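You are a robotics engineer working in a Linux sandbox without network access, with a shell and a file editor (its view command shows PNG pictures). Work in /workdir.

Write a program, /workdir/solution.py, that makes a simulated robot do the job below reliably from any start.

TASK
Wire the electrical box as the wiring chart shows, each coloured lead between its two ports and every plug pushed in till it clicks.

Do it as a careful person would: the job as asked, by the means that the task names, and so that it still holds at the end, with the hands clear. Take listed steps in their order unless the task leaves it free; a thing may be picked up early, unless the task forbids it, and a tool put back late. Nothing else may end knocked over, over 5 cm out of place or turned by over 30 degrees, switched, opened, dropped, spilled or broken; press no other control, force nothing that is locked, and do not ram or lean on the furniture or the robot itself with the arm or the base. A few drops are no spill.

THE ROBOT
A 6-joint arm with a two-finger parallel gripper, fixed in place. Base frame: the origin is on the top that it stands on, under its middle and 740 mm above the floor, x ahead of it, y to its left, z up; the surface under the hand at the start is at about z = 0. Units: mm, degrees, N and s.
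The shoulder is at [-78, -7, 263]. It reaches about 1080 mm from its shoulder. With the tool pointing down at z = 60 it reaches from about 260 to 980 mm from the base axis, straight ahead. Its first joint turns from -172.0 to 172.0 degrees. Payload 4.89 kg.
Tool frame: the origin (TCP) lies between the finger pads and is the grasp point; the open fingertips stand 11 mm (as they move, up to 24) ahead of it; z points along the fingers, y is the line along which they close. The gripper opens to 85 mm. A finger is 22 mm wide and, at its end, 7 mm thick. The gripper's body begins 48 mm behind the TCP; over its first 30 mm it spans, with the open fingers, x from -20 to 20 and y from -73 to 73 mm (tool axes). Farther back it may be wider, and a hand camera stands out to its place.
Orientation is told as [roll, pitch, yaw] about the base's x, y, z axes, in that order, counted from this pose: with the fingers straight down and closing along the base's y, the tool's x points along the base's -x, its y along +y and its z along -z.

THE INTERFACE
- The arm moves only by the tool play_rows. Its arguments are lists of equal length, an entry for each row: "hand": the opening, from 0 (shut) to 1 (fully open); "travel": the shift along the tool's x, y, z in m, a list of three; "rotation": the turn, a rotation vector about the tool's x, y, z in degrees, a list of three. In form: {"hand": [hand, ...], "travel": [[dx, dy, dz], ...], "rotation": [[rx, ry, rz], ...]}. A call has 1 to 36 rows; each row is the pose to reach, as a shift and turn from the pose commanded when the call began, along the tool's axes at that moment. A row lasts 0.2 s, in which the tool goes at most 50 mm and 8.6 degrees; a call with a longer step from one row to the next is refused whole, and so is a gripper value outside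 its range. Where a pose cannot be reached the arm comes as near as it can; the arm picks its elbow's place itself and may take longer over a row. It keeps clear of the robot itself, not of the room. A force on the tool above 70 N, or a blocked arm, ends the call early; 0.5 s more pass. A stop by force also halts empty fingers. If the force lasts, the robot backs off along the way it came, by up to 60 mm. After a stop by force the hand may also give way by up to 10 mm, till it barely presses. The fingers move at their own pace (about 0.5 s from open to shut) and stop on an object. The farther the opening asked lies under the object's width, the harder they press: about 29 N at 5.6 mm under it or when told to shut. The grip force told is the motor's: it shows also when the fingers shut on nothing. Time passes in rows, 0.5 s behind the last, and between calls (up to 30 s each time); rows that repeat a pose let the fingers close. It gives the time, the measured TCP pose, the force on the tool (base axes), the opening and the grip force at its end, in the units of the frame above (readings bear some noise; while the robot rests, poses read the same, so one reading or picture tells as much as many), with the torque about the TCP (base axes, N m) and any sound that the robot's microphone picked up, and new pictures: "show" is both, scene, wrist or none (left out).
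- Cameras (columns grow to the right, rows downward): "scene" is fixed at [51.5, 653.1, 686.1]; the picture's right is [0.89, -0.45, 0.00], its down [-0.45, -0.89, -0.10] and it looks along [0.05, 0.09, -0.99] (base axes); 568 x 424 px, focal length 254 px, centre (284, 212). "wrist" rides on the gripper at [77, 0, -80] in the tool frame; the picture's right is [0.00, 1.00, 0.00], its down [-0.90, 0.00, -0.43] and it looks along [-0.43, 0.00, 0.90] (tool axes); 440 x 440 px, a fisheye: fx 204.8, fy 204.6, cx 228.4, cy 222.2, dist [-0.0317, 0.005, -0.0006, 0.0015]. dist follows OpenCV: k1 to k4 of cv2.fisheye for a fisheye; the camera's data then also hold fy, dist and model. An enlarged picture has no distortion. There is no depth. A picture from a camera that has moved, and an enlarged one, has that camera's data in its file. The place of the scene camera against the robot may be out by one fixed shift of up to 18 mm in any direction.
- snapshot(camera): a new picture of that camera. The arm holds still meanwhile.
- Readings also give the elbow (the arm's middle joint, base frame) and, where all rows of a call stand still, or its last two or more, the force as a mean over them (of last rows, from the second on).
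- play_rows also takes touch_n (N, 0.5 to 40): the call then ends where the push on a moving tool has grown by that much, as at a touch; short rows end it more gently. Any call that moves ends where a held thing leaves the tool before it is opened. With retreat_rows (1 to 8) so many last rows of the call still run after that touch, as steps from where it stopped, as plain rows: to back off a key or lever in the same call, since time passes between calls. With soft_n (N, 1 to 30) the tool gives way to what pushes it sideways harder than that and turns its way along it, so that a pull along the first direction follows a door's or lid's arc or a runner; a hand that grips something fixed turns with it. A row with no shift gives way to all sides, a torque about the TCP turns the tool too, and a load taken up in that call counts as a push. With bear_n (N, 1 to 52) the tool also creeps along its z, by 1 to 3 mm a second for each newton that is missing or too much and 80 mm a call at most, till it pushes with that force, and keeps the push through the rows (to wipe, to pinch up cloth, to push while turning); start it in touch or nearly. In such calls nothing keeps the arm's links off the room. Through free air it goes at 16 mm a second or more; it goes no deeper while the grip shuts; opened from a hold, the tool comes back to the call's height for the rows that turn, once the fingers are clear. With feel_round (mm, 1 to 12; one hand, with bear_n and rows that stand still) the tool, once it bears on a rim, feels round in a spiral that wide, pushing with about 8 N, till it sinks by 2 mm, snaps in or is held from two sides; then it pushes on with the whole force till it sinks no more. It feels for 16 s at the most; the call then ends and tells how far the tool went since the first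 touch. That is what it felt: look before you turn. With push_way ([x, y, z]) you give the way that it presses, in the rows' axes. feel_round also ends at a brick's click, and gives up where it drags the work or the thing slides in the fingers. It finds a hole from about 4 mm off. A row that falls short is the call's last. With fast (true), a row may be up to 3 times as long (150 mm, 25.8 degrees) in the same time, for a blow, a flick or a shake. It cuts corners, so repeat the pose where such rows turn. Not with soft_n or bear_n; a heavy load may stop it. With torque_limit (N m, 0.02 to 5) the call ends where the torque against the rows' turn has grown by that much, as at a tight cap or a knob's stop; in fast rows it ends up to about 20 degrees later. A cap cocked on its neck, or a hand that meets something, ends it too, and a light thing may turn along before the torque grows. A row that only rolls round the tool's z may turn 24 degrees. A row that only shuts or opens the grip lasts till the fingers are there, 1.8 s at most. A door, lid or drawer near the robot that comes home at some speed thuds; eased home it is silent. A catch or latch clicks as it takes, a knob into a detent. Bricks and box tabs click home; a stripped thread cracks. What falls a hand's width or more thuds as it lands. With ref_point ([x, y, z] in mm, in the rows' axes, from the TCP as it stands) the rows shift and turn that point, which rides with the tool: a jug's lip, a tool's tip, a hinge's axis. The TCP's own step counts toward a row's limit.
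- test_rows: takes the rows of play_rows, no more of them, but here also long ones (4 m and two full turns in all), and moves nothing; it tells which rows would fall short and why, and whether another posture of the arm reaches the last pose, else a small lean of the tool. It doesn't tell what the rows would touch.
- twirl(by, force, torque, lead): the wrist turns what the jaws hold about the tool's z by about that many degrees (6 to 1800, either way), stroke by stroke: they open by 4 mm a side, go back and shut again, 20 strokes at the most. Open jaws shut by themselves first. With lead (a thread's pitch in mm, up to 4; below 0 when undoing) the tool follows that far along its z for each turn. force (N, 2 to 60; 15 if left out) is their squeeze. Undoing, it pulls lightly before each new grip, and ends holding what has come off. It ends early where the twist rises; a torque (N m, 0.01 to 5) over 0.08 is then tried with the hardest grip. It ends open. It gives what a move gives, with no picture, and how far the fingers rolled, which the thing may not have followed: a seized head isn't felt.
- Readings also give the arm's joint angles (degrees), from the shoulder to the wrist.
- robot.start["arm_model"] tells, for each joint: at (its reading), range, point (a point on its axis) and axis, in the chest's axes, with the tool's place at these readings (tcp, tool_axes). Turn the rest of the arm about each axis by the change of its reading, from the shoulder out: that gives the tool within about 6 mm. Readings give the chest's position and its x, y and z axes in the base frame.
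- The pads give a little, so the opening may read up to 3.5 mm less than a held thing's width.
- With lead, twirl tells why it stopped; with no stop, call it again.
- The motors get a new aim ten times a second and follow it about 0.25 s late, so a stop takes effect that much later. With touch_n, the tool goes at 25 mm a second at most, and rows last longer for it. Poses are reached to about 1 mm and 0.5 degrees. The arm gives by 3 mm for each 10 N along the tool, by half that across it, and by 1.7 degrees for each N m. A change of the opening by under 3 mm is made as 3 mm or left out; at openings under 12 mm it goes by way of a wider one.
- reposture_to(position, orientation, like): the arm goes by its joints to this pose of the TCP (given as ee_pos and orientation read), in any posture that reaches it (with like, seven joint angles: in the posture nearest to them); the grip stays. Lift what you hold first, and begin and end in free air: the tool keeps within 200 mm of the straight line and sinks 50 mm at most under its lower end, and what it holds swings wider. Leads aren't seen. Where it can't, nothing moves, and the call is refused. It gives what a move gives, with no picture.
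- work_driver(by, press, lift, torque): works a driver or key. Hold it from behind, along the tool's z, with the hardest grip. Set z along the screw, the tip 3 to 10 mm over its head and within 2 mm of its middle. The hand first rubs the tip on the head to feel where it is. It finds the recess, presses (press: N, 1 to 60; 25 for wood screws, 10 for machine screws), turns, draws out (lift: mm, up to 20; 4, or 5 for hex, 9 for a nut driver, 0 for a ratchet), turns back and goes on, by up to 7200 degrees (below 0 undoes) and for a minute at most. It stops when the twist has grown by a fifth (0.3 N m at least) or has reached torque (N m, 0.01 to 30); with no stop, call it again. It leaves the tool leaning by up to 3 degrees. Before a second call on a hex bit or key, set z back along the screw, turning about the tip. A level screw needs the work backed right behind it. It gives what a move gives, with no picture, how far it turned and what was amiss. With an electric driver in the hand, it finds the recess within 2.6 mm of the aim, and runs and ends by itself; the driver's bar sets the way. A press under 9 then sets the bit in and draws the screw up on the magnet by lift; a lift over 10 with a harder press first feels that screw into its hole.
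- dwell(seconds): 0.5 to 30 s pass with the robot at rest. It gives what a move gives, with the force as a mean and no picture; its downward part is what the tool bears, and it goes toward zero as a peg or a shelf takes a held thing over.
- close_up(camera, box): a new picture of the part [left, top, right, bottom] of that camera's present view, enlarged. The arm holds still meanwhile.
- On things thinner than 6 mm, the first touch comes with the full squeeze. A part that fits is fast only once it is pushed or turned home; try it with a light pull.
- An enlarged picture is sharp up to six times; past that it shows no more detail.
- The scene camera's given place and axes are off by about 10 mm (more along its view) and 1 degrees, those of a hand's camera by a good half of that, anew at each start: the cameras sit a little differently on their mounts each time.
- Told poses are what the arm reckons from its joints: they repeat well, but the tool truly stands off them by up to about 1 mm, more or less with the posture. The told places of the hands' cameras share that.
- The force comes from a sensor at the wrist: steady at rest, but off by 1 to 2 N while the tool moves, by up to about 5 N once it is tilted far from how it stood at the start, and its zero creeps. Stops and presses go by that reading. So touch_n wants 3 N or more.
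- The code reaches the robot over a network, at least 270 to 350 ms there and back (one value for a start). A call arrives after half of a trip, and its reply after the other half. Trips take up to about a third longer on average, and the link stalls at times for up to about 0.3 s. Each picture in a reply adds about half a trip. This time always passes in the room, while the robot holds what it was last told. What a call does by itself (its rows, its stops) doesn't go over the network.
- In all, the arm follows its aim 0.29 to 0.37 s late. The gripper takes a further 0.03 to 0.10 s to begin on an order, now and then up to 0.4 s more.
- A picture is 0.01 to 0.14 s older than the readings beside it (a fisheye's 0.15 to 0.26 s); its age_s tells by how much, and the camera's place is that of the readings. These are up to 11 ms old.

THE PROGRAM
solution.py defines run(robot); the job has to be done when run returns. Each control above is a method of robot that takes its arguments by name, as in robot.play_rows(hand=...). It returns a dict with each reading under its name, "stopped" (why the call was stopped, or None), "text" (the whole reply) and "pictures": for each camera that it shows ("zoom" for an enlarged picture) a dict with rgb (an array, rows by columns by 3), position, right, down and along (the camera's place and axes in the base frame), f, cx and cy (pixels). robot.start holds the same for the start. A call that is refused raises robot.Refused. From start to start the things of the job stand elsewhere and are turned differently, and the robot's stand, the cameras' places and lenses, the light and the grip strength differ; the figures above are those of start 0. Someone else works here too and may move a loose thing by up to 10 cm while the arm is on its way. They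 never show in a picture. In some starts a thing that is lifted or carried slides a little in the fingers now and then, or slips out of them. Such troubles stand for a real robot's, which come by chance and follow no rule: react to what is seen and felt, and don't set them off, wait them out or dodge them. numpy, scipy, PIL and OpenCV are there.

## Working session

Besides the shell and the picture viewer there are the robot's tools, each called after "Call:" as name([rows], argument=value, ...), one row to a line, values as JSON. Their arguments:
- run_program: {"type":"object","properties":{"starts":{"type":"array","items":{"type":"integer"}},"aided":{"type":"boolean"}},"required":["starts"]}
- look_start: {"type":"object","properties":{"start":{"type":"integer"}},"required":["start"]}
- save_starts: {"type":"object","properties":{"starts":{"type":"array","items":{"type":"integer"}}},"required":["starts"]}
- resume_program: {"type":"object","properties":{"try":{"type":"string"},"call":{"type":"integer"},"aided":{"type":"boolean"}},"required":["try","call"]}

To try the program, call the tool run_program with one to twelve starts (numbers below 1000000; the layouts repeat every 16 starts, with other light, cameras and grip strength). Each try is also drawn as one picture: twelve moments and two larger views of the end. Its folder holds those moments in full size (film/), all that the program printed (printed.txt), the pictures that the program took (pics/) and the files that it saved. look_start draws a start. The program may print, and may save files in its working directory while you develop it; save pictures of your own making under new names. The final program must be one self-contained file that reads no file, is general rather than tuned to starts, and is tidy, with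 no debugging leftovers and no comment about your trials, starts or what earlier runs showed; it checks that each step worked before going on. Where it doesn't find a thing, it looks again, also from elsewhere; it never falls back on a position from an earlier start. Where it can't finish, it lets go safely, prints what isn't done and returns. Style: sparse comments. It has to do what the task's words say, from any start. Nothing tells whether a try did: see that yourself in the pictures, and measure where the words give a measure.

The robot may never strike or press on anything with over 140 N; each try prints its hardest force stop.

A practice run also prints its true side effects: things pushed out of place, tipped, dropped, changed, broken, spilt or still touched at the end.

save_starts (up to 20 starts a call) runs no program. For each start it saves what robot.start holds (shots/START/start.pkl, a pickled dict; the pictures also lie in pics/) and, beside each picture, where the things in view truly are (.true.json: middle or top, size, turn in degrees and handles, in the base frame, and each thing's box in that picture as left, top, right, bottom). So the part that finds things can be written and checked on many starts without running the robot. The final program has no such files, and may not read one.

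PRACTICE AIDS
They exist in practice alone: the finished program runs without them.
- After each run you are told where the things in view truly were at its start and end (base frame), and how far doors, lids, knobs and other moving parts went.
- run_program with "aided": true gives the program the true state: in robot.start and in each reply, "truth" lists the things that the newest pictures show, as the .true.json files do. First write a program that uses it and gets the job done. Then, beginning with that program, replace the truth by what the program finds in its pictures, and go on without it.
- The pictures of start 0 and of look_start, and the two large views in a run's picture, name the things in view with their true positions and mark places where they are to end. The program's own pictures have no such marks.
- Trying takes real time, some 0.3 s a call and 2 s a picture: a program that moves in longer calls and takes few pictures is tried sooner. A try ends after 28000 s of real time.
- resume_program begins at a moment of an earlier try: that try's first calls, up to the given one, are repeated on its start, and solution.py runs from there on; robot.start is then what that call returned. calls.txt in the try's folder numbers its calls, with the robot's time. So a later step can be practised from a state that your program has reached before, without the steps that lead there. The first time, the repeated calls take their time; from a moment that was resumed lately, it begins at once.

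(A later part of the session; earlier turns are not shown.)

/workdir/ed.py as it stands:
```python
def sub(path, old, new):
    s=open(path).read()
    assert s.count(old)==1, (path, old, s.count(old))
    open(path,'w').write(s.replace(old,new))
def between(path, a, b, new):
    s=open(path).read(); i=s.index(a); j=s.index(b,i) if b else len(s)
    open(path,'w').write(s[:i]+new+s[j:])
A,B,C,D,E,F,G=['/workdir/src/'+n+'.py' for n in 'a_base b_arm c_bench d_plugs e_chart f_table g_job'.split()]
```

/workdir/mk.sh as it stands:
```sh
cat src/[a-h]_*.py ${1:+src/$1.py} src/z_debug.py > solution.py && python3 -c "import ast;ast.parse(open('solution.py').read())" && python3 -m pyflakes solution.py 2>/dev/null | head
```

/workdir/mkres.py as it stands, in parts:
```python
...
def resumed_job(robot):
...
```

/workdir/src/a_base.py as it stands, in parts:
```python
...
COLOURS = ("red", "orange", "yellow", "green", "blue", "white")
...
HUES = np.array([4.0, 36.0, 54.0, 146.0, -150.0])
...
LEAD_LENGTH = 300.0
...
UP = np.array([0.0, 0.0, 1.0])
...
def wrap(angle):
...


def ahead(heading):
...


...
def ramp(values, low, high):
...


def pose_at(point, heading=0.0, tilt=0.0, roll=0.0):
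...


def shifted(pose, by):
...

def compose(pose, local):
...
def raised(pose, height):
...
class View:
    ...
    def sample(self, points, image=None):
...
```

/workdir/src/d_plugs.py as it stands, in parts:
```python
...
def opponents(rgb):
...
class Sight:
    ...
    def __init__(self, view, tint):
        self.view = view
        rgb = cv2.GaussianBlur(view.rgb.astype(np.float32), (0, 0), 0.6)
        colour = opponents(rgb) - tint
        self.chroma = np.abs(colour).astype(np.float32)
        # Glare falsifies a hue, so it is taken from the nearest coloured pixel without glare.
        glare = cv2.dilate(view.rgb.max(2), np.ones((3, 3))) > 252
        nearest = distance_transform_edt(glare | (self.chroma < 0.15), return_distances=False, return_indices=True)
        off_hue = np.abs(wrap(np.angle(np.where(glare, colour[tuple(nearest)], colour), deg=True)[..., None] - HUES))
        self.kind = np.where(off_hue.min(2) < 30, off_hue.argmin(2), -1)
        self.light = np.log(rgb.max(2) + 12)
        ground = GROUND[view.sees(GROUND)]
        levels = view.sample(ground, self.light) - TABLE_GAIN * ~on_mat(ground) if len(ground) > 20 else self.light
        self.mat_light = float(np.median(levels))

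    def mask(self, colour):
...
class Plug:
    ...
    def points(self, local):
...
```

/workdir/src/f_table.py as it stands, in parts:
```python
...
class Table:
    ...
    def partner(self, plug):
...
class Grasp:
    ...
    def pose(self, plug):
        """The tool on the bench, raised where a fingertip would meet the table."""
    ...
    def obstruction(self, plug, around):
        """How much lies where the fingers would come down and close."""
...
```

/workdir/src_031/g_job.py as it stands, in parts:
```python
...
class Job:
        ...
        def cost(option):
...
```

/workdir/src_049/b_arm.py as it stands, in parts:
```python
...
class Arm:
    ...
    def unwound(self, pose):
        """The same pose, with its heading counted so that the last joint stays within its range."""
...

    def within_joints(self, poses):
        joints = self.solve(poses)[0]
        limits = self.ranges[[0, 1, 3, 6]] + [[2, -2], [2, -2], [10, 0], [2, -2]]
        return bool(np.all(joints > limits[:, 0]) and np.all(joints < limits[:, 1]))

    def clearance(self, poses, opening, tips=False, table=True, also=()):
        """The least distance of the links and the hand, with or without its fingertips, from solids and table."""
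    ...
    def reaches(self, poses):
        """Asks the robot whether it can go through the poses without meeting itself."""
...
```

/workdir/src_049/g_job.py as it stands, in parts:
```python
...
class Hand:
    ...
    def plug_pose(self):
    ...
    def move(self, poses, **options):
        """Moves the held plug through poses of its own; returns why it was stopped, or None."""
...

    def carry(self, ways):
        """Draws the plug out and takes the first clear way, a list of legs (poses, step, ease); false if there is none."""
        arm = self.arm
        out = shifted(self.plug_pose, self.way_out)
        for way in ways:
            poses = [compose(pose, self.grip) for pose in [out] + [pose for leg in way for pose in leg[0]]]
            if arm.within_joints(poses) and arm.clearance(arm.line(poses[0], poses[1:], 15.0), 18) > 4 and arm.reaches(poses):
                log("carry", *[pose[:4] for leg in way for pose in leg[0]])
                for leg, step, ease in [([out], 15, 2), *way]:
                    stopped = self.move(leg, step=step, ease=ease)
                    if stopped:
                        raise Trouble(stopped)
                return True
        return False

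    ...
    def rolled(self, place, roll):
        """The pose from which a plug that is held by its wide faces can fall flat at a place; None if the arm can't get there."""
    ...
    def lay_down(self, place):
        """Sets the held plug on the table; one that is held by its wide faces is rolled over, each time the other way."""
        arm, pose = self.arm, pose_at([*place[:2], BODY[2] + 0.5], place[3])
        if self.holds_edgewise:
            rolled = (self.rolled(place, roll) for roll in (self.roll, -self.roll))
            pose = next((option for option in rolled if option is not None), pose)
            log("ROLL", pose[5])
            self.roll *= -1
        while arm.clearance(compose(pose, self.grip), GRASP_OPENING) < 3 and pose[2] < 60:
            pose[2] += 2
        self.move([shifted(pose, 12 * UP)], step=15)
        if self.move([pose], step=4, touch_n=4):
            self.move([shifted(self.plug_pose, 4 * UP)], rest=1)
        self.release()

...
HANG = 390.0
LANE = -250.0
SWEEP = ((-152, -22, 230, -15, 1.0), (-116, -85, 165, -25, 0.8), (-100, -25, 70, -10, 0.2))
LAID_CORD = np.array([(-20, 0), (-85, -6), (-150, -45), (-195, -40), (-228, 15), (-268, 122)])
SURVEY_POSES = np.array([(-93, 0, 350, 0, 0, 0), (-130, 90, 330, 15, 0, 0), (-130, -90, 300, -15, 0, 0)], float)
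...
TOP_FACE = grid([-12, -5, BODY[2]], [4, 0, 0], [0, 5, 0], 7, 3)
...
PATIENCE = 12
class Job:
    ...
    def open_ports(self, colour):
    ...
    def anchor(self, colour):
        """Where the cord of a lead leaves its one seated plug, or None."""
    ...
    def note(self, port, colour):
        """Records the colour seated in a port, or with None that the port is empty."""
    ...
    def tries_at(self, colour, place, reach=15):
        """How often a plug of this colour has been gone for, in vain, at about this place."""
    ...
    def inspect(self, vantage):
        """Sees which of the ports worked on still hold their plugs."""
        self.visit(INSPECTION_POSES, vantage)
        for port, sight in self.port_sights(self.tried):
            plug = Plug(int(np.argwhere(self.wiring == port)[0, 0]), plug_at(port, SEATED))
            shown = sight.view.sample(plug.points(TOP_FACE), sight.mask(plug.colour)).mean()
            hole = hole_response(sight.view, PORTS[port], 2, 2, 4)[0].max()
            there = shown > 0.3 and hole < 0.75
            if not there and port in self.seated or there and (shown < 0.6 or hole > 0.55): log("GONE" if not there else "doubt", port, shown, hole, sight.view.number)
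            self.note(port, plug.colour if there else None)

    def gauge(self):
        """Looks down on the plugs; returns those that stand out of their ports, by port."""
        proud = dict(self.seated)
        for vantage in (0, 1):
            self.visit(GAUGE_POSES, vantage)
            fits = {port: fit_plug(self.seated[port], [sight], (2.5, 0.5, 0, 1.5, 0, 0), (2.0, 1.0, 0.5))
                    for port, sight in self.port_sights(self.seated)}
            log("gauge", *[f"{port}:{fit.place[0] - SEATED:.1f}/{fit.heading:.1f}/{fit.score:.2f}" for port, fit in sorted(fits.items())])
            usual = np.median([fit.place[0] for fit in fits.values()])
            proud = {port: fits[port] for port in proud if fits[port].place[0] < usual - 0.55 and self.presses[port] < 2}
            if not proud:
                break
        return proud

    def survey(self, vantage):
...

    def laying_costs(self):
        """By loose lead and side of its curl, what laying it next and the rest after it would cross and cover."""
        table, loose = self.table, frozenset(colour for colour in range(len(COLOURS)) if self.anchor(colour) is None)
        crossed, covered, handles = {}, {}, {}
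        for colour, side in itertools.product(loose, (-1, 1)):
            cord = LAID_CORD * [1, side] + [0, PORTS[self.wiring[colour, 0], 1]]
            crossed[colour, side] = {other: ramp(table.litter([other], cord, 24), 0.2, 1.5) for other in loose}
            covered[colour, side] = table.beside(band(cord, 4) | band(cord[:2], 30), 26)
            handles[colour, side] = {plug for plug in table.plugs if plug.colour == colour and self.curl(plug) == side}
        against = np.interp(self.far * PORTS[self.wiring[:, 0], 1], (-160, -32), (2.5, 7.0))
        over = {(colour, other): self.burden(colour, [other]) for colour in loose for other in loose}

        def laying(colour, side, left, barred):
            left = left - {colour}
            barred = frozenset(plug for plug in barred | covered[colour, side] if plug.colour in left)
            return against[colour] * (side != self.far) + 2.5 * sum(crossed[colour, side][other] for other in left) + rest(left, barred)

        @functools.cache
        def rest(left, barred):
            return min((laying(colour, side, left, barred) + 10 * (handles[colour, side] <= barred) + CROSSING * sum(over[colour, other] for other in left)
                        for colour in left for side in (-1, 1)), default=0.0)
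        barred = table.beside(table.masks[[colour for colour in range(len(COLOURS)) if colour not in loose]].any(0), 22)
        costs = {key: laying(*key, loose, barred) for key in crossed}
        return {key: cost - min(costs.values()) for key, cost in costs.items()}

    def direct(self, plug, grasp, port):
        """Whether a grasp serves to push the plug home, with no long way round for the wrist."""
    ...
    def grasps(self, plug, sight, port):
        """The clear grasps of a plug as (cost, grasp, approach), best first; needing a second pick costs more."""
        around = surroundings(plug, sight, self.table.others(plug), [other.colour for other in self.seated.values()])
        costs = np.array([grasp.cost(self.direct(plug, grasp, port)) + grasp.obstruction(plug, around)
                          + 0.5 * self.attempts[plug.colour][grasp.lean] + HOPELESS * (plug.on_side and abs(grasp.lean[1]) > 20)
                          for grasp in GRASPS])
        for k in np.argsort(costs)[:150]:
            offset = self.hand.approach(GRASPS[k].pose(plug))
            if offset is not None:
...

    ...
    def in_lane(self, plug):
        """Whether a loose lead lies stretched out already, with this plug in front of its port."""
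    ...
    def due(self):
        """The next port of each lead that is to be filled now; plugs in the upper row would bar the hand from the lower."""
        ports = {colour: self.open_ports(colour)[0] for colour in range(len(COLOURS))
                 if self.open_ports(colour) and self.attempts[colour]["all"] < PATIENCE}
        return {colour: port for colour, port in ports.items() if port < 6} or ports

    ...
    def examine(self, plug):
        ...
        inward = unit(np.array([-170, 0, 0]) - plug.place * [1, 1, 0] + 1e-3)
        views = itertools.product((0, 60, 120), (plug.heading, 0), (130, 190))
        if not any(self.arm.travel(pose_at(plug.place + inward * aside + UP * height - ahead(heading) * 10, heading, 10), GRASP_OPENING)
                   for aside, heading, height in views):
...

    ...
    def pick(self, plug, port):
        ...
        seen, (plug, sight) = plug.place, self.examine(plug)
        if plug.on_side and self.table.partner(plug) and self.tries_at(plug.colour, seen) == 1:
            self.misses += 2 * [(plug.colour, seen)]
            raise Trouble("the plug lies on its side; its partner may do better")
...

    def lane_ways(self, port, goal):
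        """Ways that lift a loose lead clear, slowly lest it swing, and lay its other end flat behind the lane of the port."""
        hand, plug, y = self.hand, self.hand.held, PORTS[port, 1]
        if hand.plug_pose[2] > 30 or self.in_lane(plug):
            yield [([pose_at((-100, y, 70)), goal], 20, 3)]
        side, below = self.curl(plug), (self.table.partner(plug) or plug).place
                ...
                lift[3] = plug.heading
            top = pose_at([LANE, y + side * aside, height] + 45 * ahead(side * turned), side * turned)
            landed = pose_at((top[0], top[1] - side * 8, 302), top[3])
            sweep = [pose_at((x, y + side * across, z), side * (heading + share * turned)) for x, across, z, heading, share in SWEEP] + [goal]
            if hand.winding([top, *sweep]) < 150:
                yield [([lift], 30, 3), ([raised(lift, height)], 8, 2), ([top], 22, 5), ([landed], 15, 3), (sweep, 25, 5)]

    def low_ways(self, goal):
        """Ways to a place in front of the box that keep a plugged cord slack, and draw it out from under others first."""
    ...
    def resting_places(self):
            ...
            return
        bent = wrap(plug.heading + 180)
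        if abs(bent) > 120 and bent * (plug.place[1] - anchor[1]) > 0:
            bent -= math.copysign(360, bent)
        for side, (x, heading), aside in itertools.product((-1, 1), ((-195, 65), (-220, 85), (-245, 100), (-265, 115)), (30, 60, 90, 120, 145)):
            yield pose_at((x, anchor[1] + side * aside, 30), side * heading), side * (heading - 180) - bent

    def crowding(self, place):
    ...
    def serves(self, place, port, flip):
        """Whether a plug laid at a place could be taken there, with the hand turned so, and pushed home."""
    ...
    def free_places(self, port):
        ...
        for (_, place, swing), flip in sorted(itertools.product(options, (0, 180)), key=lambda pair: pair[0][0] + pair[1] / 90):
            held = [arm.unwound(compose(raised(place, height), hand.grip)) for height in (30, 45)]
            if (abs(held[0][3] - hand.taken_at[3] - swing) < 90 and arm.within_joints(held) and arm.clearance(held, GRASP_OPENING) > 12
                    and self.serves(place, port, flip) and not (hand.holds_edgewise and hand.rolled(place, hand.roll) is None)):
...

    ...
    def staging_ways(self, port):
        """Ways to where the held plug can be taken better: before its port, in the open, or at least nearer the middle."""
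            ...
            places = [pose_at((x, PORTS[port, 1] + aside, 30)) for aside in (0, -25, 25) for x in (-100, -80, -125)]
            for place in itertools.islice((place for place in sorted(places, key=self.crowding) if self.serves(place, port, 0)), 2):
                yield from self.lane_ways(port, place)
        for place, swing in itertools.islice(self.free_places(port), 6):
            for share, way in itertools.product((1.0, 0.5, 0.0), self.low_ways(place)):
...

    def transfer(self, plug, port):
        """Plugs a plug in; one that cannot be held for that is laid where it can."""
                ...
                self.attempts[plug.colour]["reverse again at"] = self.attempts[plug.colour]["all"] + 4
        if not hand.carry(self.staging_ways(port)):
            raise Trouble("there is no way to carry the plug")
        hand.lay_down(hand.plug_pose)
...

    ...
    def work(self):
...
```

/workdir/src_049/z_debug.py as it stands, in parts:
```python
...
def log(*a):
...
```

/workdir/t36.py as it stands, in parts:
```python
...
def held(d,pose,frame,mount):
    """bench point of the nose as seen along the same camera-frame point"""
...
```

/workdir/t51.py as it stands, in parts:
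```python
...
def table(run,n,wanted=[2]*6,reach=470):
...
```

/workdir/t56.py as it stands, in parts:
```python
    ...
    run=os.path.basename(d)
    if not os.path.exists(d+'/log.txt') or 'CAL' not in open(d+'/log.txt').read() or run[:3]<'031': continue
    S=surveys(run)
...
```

View /workdir/v/t.png

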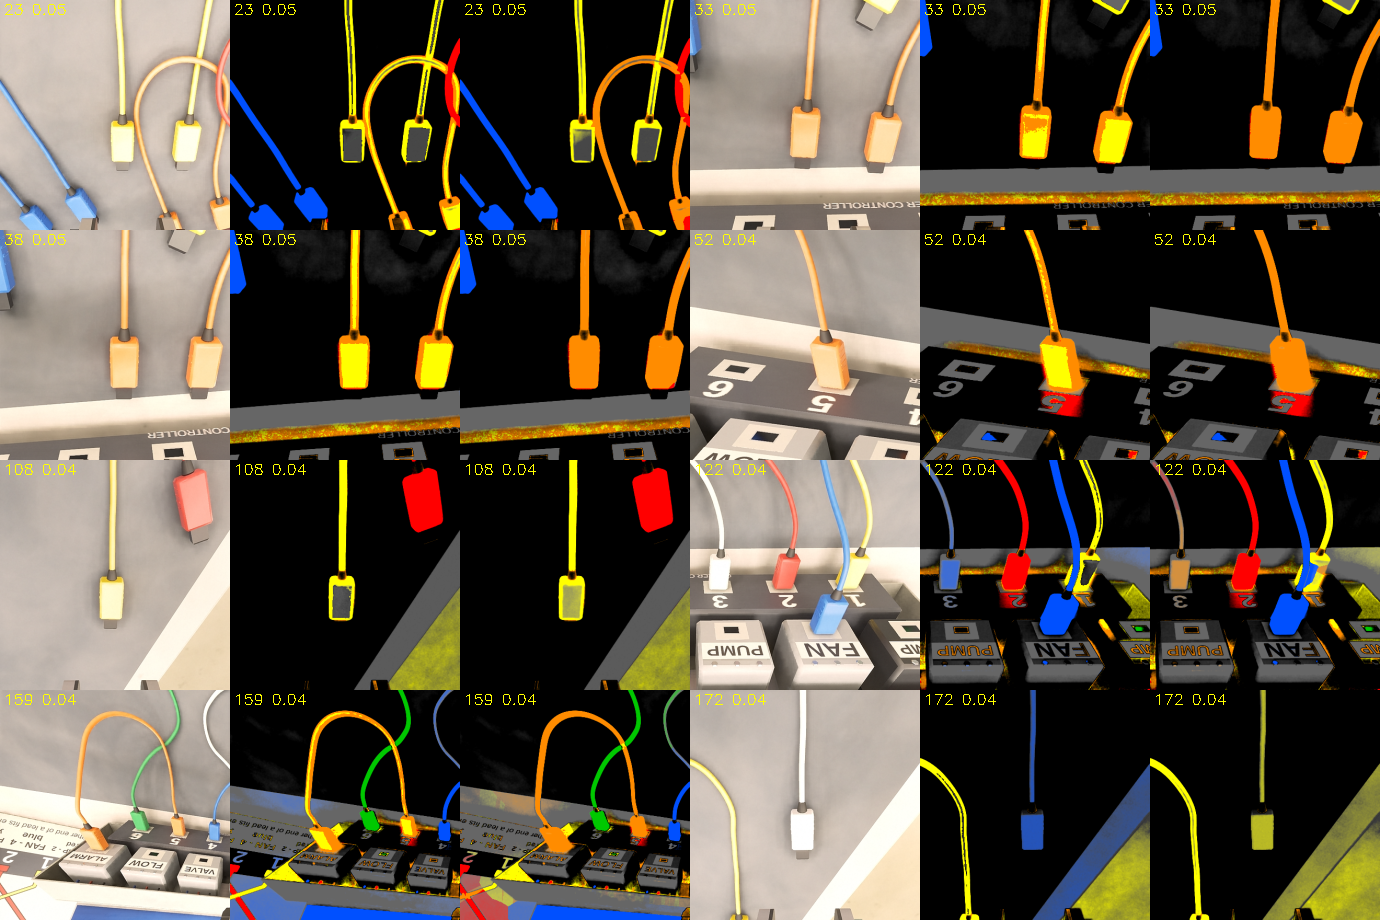

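```bash
cd /workdir && cat > e1.py <<'E'
from ed import *
between(D, '''        colour = opponents(rgb) - tint
''', '''        self.kind =''', '''        # Glare falsifies colours, so they are taken from the nearest pixel without it.
        glare = cv2.dilate(view.rgb.max(2), np.ones((3, 3))) > 252
        raw = opponents(rgb)
        colour = (raw - tint)[tuple(distance_transform_edt(glare, return_distances=False, return_indices=True))]
        self.chroma = np.where(glare, np.minimum(np.abs(colour), 2.5 * np.abs(raw)), np.abs(colour)).astype(np.float32)
        off_hue = np.abs(wrap(np.angle(colour, deg=True)[..., None] - HUES))
''')
E
python3 e1.py; python3 t59.py 049_start141:23,33,38,52,108,122,159,172,16,56,40,49
```

```text
(no output)
```

View /workdir/v/t.png

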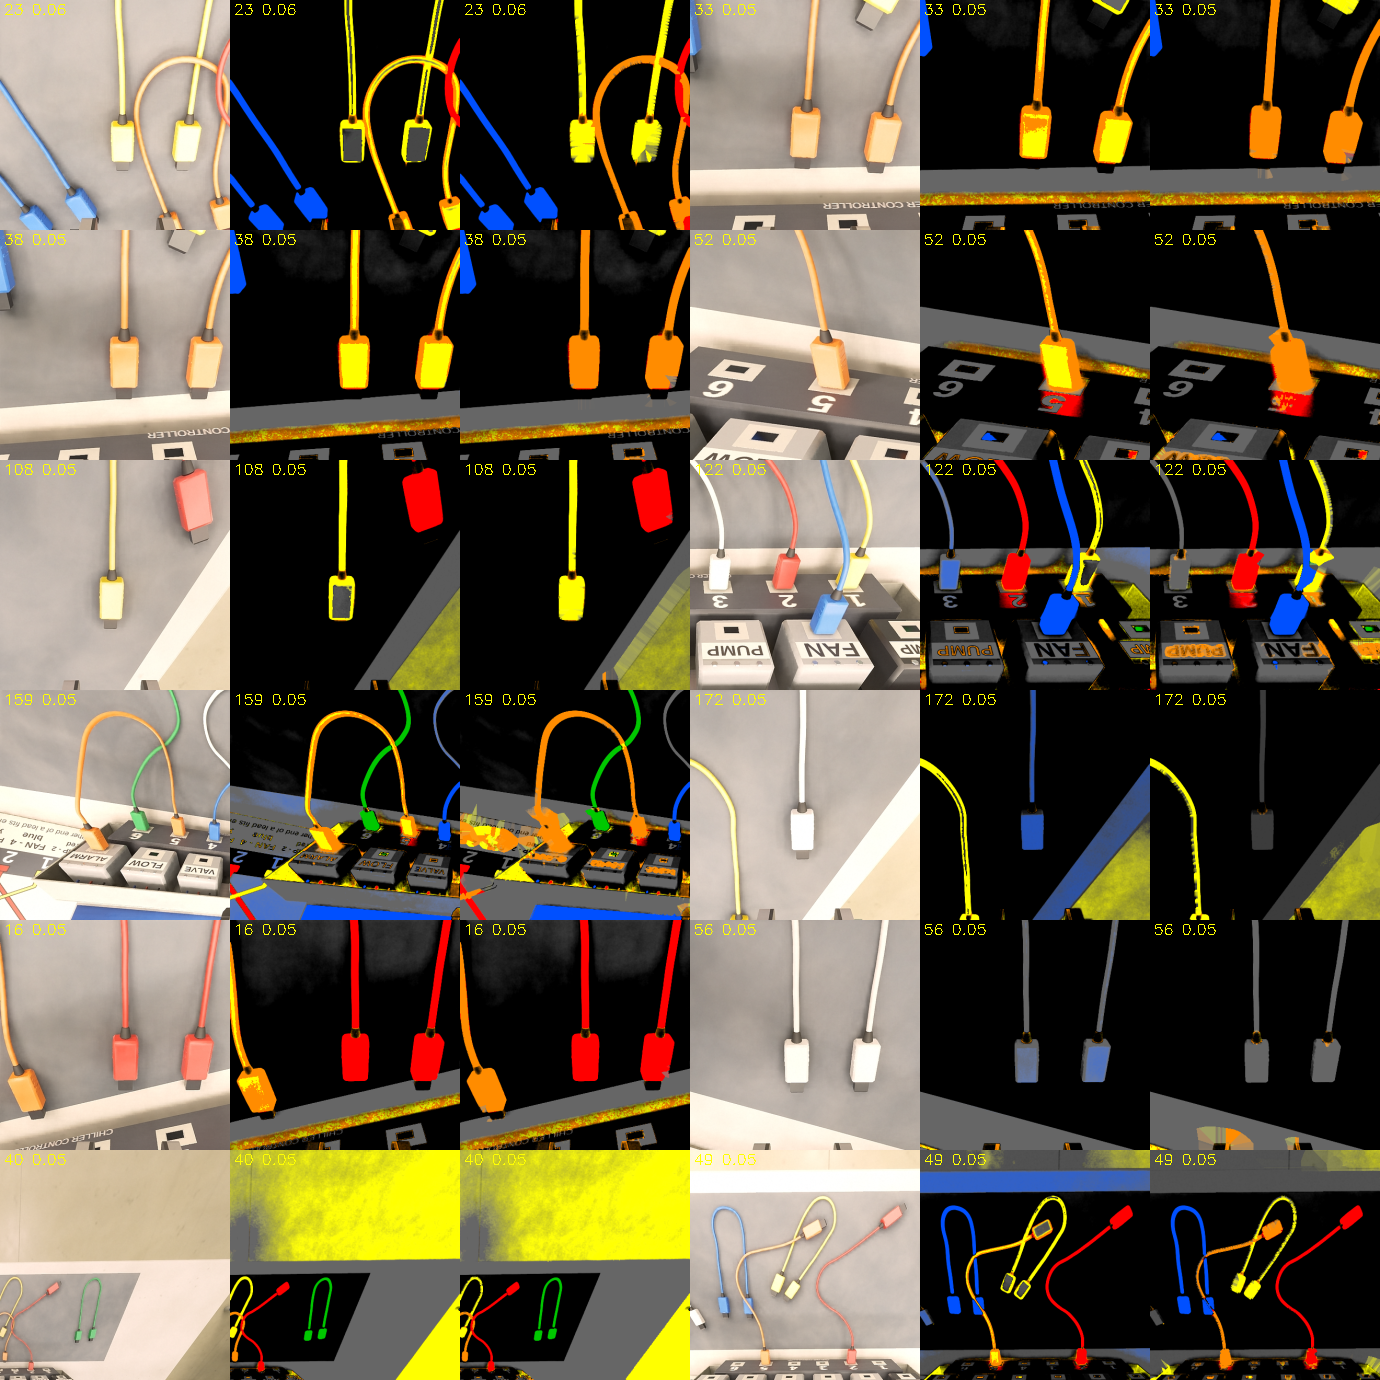

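```bash
cd /workdir && cat > e1.py <<'E'
from ed import *
between(D, '''        raw = opponents(rgb)
''', '''        off_hue =''', '''        raw = opponents(rgb)
        colour = (raw - tint)[tuple(distance_transform_edt(glare, return_distances=False, return_indices=True))]
        self.chroma = np.minimum(np.abs(colour), np.where(glare, 2.5 * np.minimum(np.abs(raw), np.abs(raw - tint)), 9)).astype(np.float32)
''')
sub(D, '''        self.light = np.log(rgb.max(2) + 12)
''', '''        self.light = np.log(rgb.max(2) + 12) + 0.12 * ramp(rgb.min(2), 235, 255)
''')
sub(G, '''            shown = sight.view.sample(plug.points(TOP_FACE), sight.mask(plug.colour)).mean()
''', '''            shown = sight.view.sample(plug.points(TOP_FACE), sight.mask(plug.colour)).mean()
''')
E
python3 e1.py; python3 t59.py 049_start141:23,52,108,122,159,172,56,49
```

```text
(no output)
```

View /workdir/v/t.png

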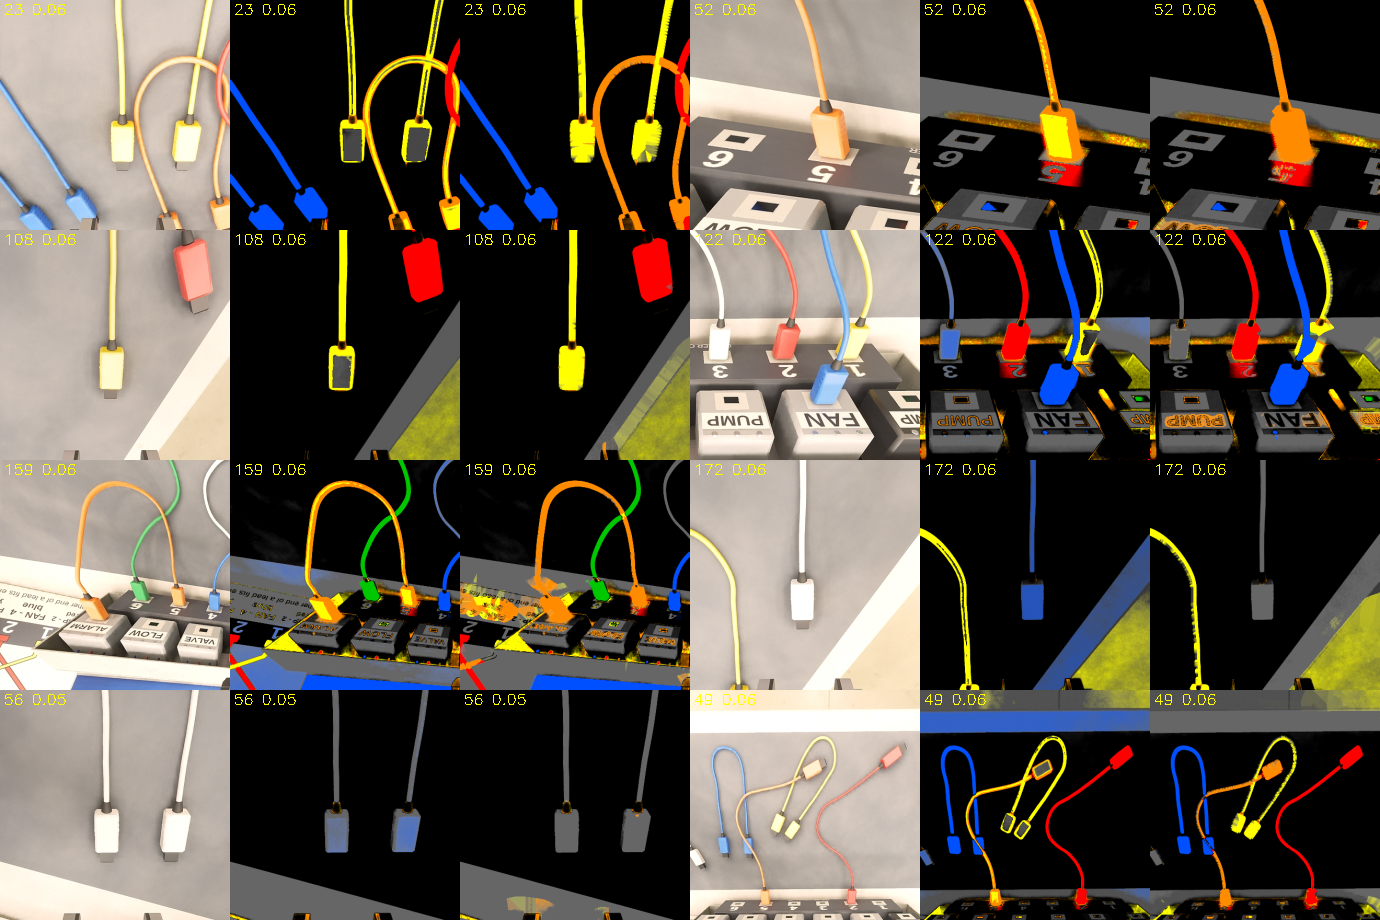

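```bash
cd /workdir && grep "GONE\|doubt" runs/0[34]*/log.txt | grep -v start141 | sed 's/runs\///;s/\/log.txt//' | awk '{print $1,$2,$3,$4,$5,$6}' | head -60; grep -A12 "next <white" runs/049_start162/log.txt | cut -c1-200 | sed -n 1,60p
```

```text
030_start61:614s GONE 3 0.00 0.98 99
030_start63:1076s GONE 8 0.00 0.99 163
030_start63:1538s GONE 0 0.00 0.98 336
031_start61:785s GONE 1 0.02 0.98 120
031_start61:785s GONE 6 0.00 0.99 120
031_start61:785s GONE 7 0.86 0.76 120
031_start61:910s GONE 3 0.00 0.99 137
031_start68:729s doubt 8 0.59 -0.32 112
031_start68:836s doubt 8 0.59 -0.32 134
031_start68:897s doubt 8 0.59 -0.31 143
031_start68:975s doubt 8 0.59 -0.33 158
031_start68:1030s doubt 8 0.57 -0.33 166
031_start68:1080s doubt 8 0.57 -0.36 173
031_start68:1118s doubt 8 0.58 -0.33 180
031_start68:1149s doubt 8 0.57 -0.33 187
031_start68:1313s doubt 8 0.60 -0.31 215
031_start68:1400s doubt 8 0.57 -0.33 237
031_start68:1440s doubt 8 0.59 -0.31 244
031_start68:1489s doubt 8 0.59 -0.32 251
033_start20:421s GONE 5 0.00 0.99 57
038_start118:947s doubt 8 0.44 -0.36 134
038_start118:996s doubt 8 0.44 -0.33 141
038_start118:1045s doubt 8 0.43 -0.32 148
038_start118:1092s doubt 8 0.49 -0.36 156
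038_start118:1225s doubt 8 0.49 -0.40 170
038_start118:1274s doubt 8 0.48 -0.38 177
038_start118:1327s doubt 8 0.49 -0.38 185
042_start138:1785s GONE 3 0.00 0.99 285
042_start138:1849s GONE 4 0.21 0.44 293
042_start138:1849s GONE 5 0.00 0.99 293
042_start138:1849s GONE 9 0.00 0.99 293
042_start138:2732s GONE 3 0.00 0.99 435
049_start138:1416s GONE 4 0.04 0.98 217
049_start138:1585s doubt 5 0.53 -0.22 242
049_start138:1633s doubt 5 0.53 -0.14 250
049_start138:1673s doubt 5 0.57 -0.21 257
049_start138:1724s doubt 5 0.52 -0.18 265
049_start138:1773s doubt 5 0.52 -0.18 273
401s next <white [-0.31 -409.7 7.0 -11.9 0.00 0.00] 0.83> 2
411s examine 60 <white [-0.51 -409.3 7.0 -9.8 0.00 0.00] 0.97>
422s grasp <white [-0.51 -409.3 6.9 -9.9 1.31 -0.05] 0.44> 2.9 (0 -30 0) 0 1.50 [0.00 0.00 45.0]
422s nearer 61 <white [-0.98 -409.3 7.6 -9.9 1.58 0.44] 0.43>
428s width 18.1 [0.20 0.04 -0.44 0.01 -0.10 0.26] [-0.11 -0.04 0.49]
428s TROUBLE there is no way to carry the plug
450s survey 64 <red [-250.6 208.9 7.0 112.9 0.00 0.00] 0.83> <orange [-263.9 4.3 7.0 109.4 0.00 0.00] 0.96> <yellow [-252.9 267.4 7.0 113.0 0.00 0.00] 0.91> <blue [-51.1 -246.4 7.0 4.4 0.00 0.00] 1.00
450s costs ((blue 0.92 0 ) (white 2.3 0 ))
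450s next <blue [-47.8 -298.2 7.0 3.3 0.00 0.00] 1.00> 3
457s examine 67 <blue [-48.3 -298.2 7.0 4.0 0.00 0.00] 1.09>
461s grasp <blue [-48.4 -298.2 7.1 3.9 0.76 0.04] 0.44> 2.4 (0 0 0) 0 5.2 [0.00 0.00 45.0]
461s nearer 68 <blue [-48.5 -298.1 7.0 4.0 0.90 0.11] 0.46>
467s width 18.1 [0.43 0.77 -0.69 0.33 -0.30 0.10] [-0.56 -0.01 1.13]
--
550s next <white [0.33 -409.6 7.0 -10.4 0.00 0.00] 0.83> 2
560s examine 82 <white [-1.21 -408.9 7.0 -9.7 0.00 0.00] 0.96>
573s grasp <white [-1.15 -409.0 6.8 -9.8 1.46 0.03] 0.43> 3.4 (0 -30 0) 0 1.50 [0.00 0.00 45.0]
573s nearer 83 <white [-1.40 -408.8 7.1 -9.7 1.33 0.31] 0.43>
579s width 18.1 [0.32 -0.31 0.26 -0.25 -0.10 0.26] [-0.10 -0.03 1.04]
579s carry [-42.8 -370.3 45.0 -10.0] [-140.0 -280.0 45.0 -9.7] [-140.0 -280.0 40.0 -9.7] [-140.0 -280.0 30.0 -9.7] [-130.3 -231.3 35.0 -9.7] [-140.0 -280.0 30.0 -9.7]
600s STAGED
607s survey 86 <red [-250.3 208.9 7.0 113.0 0.00 0.00] 0.83> <orange [-262.4 2.1 7.0 118.5 0.00 0.00] 0.98> <yellow [-252.5 267.0 7.0 113.3 0.00 0.00] 0.91> <green [-246.8 -42.4 7.0 118.8 0.00 0.00] 0
607s costs ((white 0.93 0 ))
607s next <white [-137.0 -289.3 7.0 -15.1 0.00 0.00] 0.98> 2
614s examine 89 <white [-132.7 -281.3 7.0 -16.2 0.00 0.00] 0.74>
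618s grasp <white [-136.3 -280.4 16.3 -15.7 5.0 -2.4] 0.44> 0.75 (0 35 0) -1.50 5.2 [0.00 0.00 45.0]
618s nearer 90 <white [-138.6 -280.0 20.7 -15.2 0.77 -1.17] 0.44>
624s width 18.1 [0.18 0.25 0.15 0.03 0.13 0.24] [-1.81 -0.69 1.85]
624s carry [-107.0 -289.3 280.0 -15.2] [-107.0 -289.3 390.0 -15.2] [-205.0 -98.0 390.0 -0.00] [-205.0 -90.0 302.0 -0.00] [-152.0 54.0 230.0 15.0] [-116.0 117.0 165.0 25.0] [-100.0 57.0 70.0 10.0] [-44
626s STOP stopped in row 4: the held thing left the tool; the commande [-149.8 -276.6 75.9 -15.1 35.9 0.24] [-149.8 -276.8 76.3 -15.1 35.8 0.32] [-2.4 -0.60 0.60]
626s TROUBLE the plug slipped out
637s survey 93 <red [-250.7 208.9 7.0 112.8 0.00 0.00] 0.83> <orange [-262.7 2.0 7.0 118.9 0.00 0.00] 0.97> <yellow [-252.9 267.0 7.0 113.1 0.00 0.00] 0.94> <green [-247.1 -42.3 7.0 118.9 0.00 0.00] 0
637s costs ((white 10.7 0 tug))
647s survey 98 <red [-250.4 208.7 7.0 113.0 0.00 0.00] 0.77> <orange [-261.7 0.16 7.0 119.8 0.00 0.00] 0.89> <yellow [-252.7 267.4 7.0 113.1 0.00 0.00] 0.86> <green [-246.7 -43.0 7.0 119.4 0.00 0.00] 
647s costs ((white 8.8 0 ))
647s next <white [-138.2 -274.1 7.0 -42.1 0.00 0.00] 0.82> 2
654s examine 101 <white [-127.0 -291.7 7.0 -18.7 0.00 0.00] 0.79>
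666s grasp <white [-130.5 -288.7 12.0 -15.7 9.0 11.5] 0.41> 6.4 (180 30 0) 13 5.2 [0.00 0.00 45.0]
666s nearer 102 <white [-132.9 -286.6 16.6 -18.4 4.7 4.5] 0.30>
672s width 18.5 [0.06 -0.08 0.29 0.02 0.18 0.18] [0.00 0.24 1.25]
672s carry [-153.1 -254.7 45.0 -18.4] [-200.0 -180.0 45.0 -18.4] [-200.0 -180.0 40.0 -18.4] [-200.0 -180.0 30.0 -18.4] [-200.0 -180.0 35.0 -18.4] [-200.0 -180.0 30.0 -18.4]
703s STAGED
715s survey 105 <red [-250.4 208.6 7.0 112.6 0.00 0.00] 0.84> <orange [-262.4 1.92 7.0 118.6 0.00 0.00] 0.97> <yellow [-252.6 266.8 7.0 113.7 0.00 0.00] 0.90> <green [-246.7 -42.4 7.0 118.7 0.00 0.00]
715s costs ((white 3.1 0 ))
715s next <white [-202.3 -202.9 7.0 -50.0 0.00 0.00] 1.08> 2
722s examine 108 <white [-202.7 -202.0 7.0 -51.5 0.00 0.00] 1.07> <white [-194.7 -177.8 7.0 -14.1 0.00 0.00] 0.93>
725s grasp <white [-202.6 -202.0 6.9 -51.4 0.67 -0.19] 0.54> 4.2 (0 0 0) 13 5.2 [0.00 0.00 45.0]
725s nearer 109 <white [-202.5 -202.1 6.8 -51.5 1.11 -0.15] 0.56>
731s width 18.1 [0.50 0.53 -0.19 -0.16 -0.10 0.20] [-0.83 0.20 1.31]
731s carry [-165.8 -178.4 280.0 -51.5] [-165.8 -178.4 390.0 -51.5] [-205.0 162.0 390.0 0.00] [-205.0 154.0 302.0 0.00] [-152.0 10.0 230.0 -15.0] [-116.0 -53.0 165.0 -25.0] [-100.0 7.0 70.0 -10.0] [-80
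762s STAGED
769s survey 112 <red [-250.4 208.8 7.0 112.9 0.00 0.00] 0.82> <orange [-262.3 2.2 7.0 118.5 0.00 0.00] 0.97> <yellow [-252.6 267.0 7.0 113.5 0.00 0.00] 0.92> <green [-246.7 -42.4 7.0 118.4 0.00 0.00] 
769s costs ((white -1.92 0 ))
769s next <white [-59.6 30.7 7.0 -15.9 0.00 0.00] 0.83> 2
775s examine 115 <white [-51.9 27.7 7.0 -11.4 0.00 0.00] 0.66>
778s grasp <white [-60.3 29.8 12.2 -13.8 -26.8 2.8] 0.63> 0.49 (0 41 0) -1.50 5.2 [0.00 0.00 45.0]
778s nearer 116 <white [-61.9 30.1 15.0 -12.6 -27.7 -0.55] 0.64>
784s width 18.1 [0.46 0.33 0.52 0.10 0.13 -0.10] [-0.86 -0.30 1.10]
784s carry [-100.0 32.0 70.0 0.00] [-44.0 32.0 47.5 0.00]
790s held 117 [0.58 0.32 -0.83 -0.41 -0.24 -0.06] (0.57 0.57 0.57) 18.1
```

```bash
cd /workdir && cat > e1.py <<'E'
from ed import *
between(G, '''            there = shown > 0.3 and hole < 0.75''', '''    def gauge(self):''', '''            if hole > 0.85 and port in self.seated or hole < 0.85 and (shown < 0.5 or hole > 0.55): log("GONE" if hole > 0.85 else "doubt", port, shown, hole, sight.view.number)
            if hole > 0.85 or shown > 0.3:
                self.note(port, None if hole > 0.85 else plug.colour)

''')
between(G, '''        ports = {colour: self.open_ports(colour)[0] for''', '''        return {colour: port for colour, port in ports.items() if port < 6}''', '''        left = {colour: self.open_ports(colour)[0] for colour in range(len(COLOURS))
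                if self.open_ports(colour) and self.attempts[colour]["all"] < 2 * PATIENCE}
        ports = {colour: port for colour, port in left.items() if self.attempts[colour]["all"] < PATIENCE} or left
''')
sub(G, '''        views = itertools.product((0, 60, 120), (plug.heading, 0), (130, 190))
''', '''        views = itertools.product((0, 60, 120), (plug.heading + 40 * (self.tries_at(plug.colour, plug.place) - 1), 0), (130, 190))
''')
sub(G, '''        out = shifted(self.plug_pose, self.way_out)
''', '''        out = shifted(self.plug_pose, self.way_out * (1 if arm.within_joints(shifted(arm.pose, self.way_out)) else 0.3))
''')
sub(G, '''        if plug.on_side and self.table.partner(plug) and self.tries_at(plug.colour, seen) == 1:
''', '''        partner = self.table.partner(plug)
        if plug.on_side and partner and not self.tries_at(plug.colour, partner.place) and self.tries_at(plug.colour, seen) == 1:
''')
sub(G, '''            rolled = (self.rolled(place, roll) for roll in (self.roll, -self.roll))
''', '''            rolled = (self.rolled(place, roll) for roll in sorted((self.roll, -self.roll), key=lambda roll: abs(roll - place[5]) > 80))
''')
sub(G, '''            log("ROLL", pose[5])
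            self.roll *= -1
''', '''            log("ROLL", pose[5])
            self.roll = -(pose[5] or self.roll)
''')
sub(G, '''        if hand.plug_pose[2] > 30 or self.in_lane(plug):
''', '''        if hand.plug_pose[2] > 30 or self.in_lane(plug) and not hand.holds_edgewise:
''')
sub(G, '''            top = pose_at([LANE, y + side * aside, height] + 45 * ahead(side * turned), side * turned)
            landed = pose_at((top[0], top[1] - side * 8, 302), top[3])
            sweep = [pose_at((x, y + side * across, z), side * (heading + share * turned)) for x, across, z, heading, share in SWEEP] + [goal]
''', '''            top = pose_at([LANE, y + side * aside, height] + 45 * ahead(side * turned), side * turned, 0, goal[5])
            landed = pose_at((top[0], top[1] - side * 8, 302), *top[3:])
            sweep = [pose_at((x, y + side * across, z), side * (heading + share * turned), 0, goal[5])
                     for x, across, z, heading, share in SWEEP] + [goal]
''')
sub(G, '''            for place in itertools.islice((place for place in sorted(places, key=self.crowding) if self.serves(place, port, 0)), 2):
                yield from self.lane_ways(port, place)
''', '''            places = list(itertools.islice((place for place in sorted(places, key=self.crowding) if self.serves(place, port, 0)), 2))
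            for roll, place in itertools.product((hand.roll, -hand.roll, 0) if hand.holds_edgewise else (0,), places):
                yield from self.lane_ways(port, place + [0, 0, 0, 0, 0, roll])
''')
between(G, '''        bent = wrap(plug.heading + 180)
''', '''        for side, (x, heading), aside in''', '')
sub(G, '''side * (heading - 180) - bent
''', '''side * (heading - 180) - self.bend(plug)
''')
sub(G, '''    def laying_costs(self):''', '''    def bend(self, plug):
        """How far the cord has turned on its way from the seated plug to this one."""
        bend = wrap(plug.heading + 180)
        looped = abs(bend) > 120 and bend * (plug.place[1] - self.anchor(plug.colour)[1]) > 0
        return bend - looped * math.copysign(360, bend)

    def laying_costs(self):''')
sub(B, '''    def within_joints(self, poses):''', '''    def turns_by(self, start, end, angle):
        """Whether the wrist gets from one pose to another by about this turn, and not the other way round."""
        return abs(self.unwound(end)[3] - self.unwound(start)[3] - angle) < 90

    def within_joints(self, poses):''')
sub(G, '''            held = [arm.unwound(compose(raised(place, height), hand.grip)) for height in (30, 45)]
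            if (abs(held[0][3] - hand.taken_at[3] - swing) < 90 and''', '''            held = [compose(raised(place, height), hand.grip) for height in (30, 45)]
            if (arm.turns_by(hand.taken_at, held[0], swing) and''')
sub(G, '''        costs = np.array([grasp.cost(self.direct(plug, grasp, port)) + grasp.obstruction(plug, around)
''', '''        anchor, stiff = self.anchor(plug.colour), {0: False, 180: False}
        if plug.on_side and anchor is not None:
            stiff = {flip: not self.arm.turns_by(pose_at(plug.place, plug.heading + flip), pose_at(anchor + TAUT * ahead(180), 180 + flip), -self.bend(plug))
                     for flip in stiff}
        costs = np.array([grasp.cost(self.direct(plug, grasp, port)) + grasp.obstruction(plug, around) + 2 * stiff[grasp.lean[0]]
''')
sub(G, '''    def transfer(self, plug, port):''', '''    def stretch(self):
        """Gently draws the plugged cord of the held plug taut, to take out the kinks that tip the plug over."""
        arm, hand, plug = self.arm, self.hand, self.hand.held
        for aside in (0, -20, 20, -40, 40):
            slack, eased, taut = (pose_at(self.anchor(plug.colour) * [1, 1, 0] + 45 * UP + length * ahead(180 + aside), 180 + aside)
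                                  for length in (TAUT - 125, TAUT - 45, TAUT))
            end = compose(taut, hand.grip)
            if (arm.turns_by(hand.taken_at, end, aside - self.bend(plug)) and arm.within_joints(end) and arm.clearance(end, 18) > 10
                    and hand.carry(way + [([taut], None, 0)] for way in self.low_ways(slack))):
                return

    def transfer(self, plug, port):''')
E
python3 e1.py; grep -n "def low_ways" -A12 src/g_job.py
```

```text
518:    def low_ways(self, goal):
519-        """Ways to a place in front of the box that keep a plugged cord slack, and draw it out from under others first."""
520-        now, anchor = self.hand.plug_pose, self.anchor(self.hand.held.colour)
521-        height = goal[2] + 30 if goal[2] > 30 else 45
522-        among_cords = self.hand.cords and now[0] > -165 and abs(now[1]) < 260
523-        hub = goal[:2] if anchor is None else anchor[:2] - [150 if among_cords else 110, 0]
524-        for share, back in ((0.8 if among_cords else 0.3, 0), (0.6, 0), (0.3, 40), (0.9, 40)):
525-            start = pose_at([*(now[:2] + share * (hub - now[:2]) - [back, 0]), 115 if among_cords else min(height, 100)], now[3])
526-            yield [([raised(now, 115)] * bool(among_cords and now[2] < 30) + [start, pose_at((min(goal[0], -120), goal[1], height), goal[3]),
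527-                     shifted(goal, [-35 * (goal[2] > 30), 0, 10]), goal], 30, 3)]
528-
529-    def resting_places(self):
530-        """Places that suit the cord of the held plug, each with the turn that leads there without a loop."""
```

```bash
cd /workdir && cat > e1.py <<'E'
from ed import *
between(G, '''    def stretch(self):''', '''    def transfer(self, plug, port):''', '''    def stretch(self):
        """Gently draws the plugged cord of the held plug taut, to take out the kinks that tip the plug over."""
        arm, hand, plug = self.arm, self.hand, self.hand.held
        for aside in (0, -20, 20, -40, 40):
            slack, taut = (pose_at([*(self.anchor(plug.colour) + length * ahead(180 + aside))[:2], height], 180 + aside)
                           for length, height in ((TAUT - 120, 30), (TAUT, 45)))
            pull = [compose(pose, hand.grip) for pose in (slack, taut)]
            if (arm.turns_by(hand.taken_at, pull[1], aside - self.bend(plug)) and arm.within_joints(pull)
                    and arm.clearance(pull, 18) > 10 and hand.carry(self.low_ways(slack), then=pull)):
                hand.move([taut], step=2, touch_n=3.5)
                log("STRETCH", aside, hand.plug_pose, arm.force)
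                hand.move([shifted(hand.plug_pose, -30 * ahead(180 + aside))], step=10)
                hand.held, hand.taken_at, hand.way_out = Plug(plug.colour, hand.plug_pose), arm.pose, 0 * UP
                return

''')
sub(G, '''    def carry(self, ways):''', '''    def carry(self, ways, then=()):''')
sub(G, '''and arm.reaches(poses):
                log("carry"''', '''and arm.reaches([*poses, *then]):
                log("carry"''')
sub(G, '''        if not hand.carry(self.staging_ways(port)):
''', '''        if not loose and (hand.holds_edgewise or self.attempts[plug.colour]["all"] % 3 == 0) and hand.plug_pose[2] < 30:
            self.stretch()
        if not hand.carry(self.staging_ways(port)):
''')
sub(G, '''LANE = -250.0
''', '''LANE = -250.0
TAUT = LEAD_LENGTH + 42
''')
E
python3 e1.py; cat > b_work.py <<'E'

def run(robot):
    global ROUNDS
    ROUNDS = 5
    job = resumed_job(robot)
    job.work()
    job.survey(0)
    print(sorted(job.seated))
E
python3 mkres.py 049_start138 1208 b_work.py; sh mk.sh x_res
```

```text
049_start138 call 743 [0, 1, 2, 3, 4, 5, 9, 10]
```

Call:
resume_program(try="049_start138", call=743)

```text
start 138: the program ran to its end; ended at 1564 s after 195 calls; force stops 0; side effects: none; picture: runs/052_start138/film.png
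truly, at the start (base frame, mm): green lead middle [557.0, -617.0, 3.0]; green plug middle [509.0, -713.0, 7.0], turned 140.0 degrees; green plug middle [470.0, -679.0, 7.0], turned 140.0 degrees; red lead middle [632.0, -415.0, 3.0]; red plug middle [571.0, -503.0, 7.0], turned 131.0 degrees; red plug middle [537.0, -463.0, 7.0], turned 131.0 degrees; orange lead middle [522.0, -501.0, 3.0]; orange plug middle [478.0, -601.0, 7.0], turned 136.0 degrees; orange plug middle [440.0, -565.0, 7.0], turned 136.0 degrees; yellow lead middle [377.0, -399.0, 3.0]; yellow plug middle [327.0, -493.0, 7.0], turned 138.0 degrees; yellow plug middle [288.0, -459.0, 7.0], turned 138.0 degrees; blue lead middle [255.0, -306.0, 3.0]; blue plug middle [208.0, -388.0, 7.0], turned 153.0 degrees; blue plug middle [161.0, -365.0, 7.0], turned 153.0 degrees; white lead middle [333.0, -160.0, 3.0]
truly, at the end (base frame, mm): green lead middle [339.0, -445.0, 54.0]; green plug middle [234.0, -459.0, 40.0], turned 135.0 degrees; green plug middle [320.0, -545.0, 106.0], turned 135.0 degrees; red lead middle [514.0, -531.0, 13.0]; red plug middle [660.0, -548.0, 7.0], turned -106.0 degrees; red plug middle [415.0, -640.0, 40.0], turned 135.0 degrees; orange lead middle [346.0, -379.0, 40.0]; orange plug middle [400.0, -248.0, 10.0], turned 156.0 degrees; orange plug middle [280.0, -504.0, 40.0], turned -46.0 degrees; yellow lead middle [556.0, -572.0, 11.0]; yellow plug middle [706.0, -566.0, 7.0], turned -96.0 degrees; yellow plug middle [461.0, -685.0, 40.0], turned 135.0 degrees; blue lead middle [455.0, -481.0, 11.0]; blue plug middle [580.0, -550.0, 7.0], turned -115.0 degrees; blue plug middle [325.0, -550.0, 40.0], turned 135.0 degrees; white lead middle [372.0, -478.0, 52.0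]
[0, 1, 2, 3, 4, 5, 9, 10]
```

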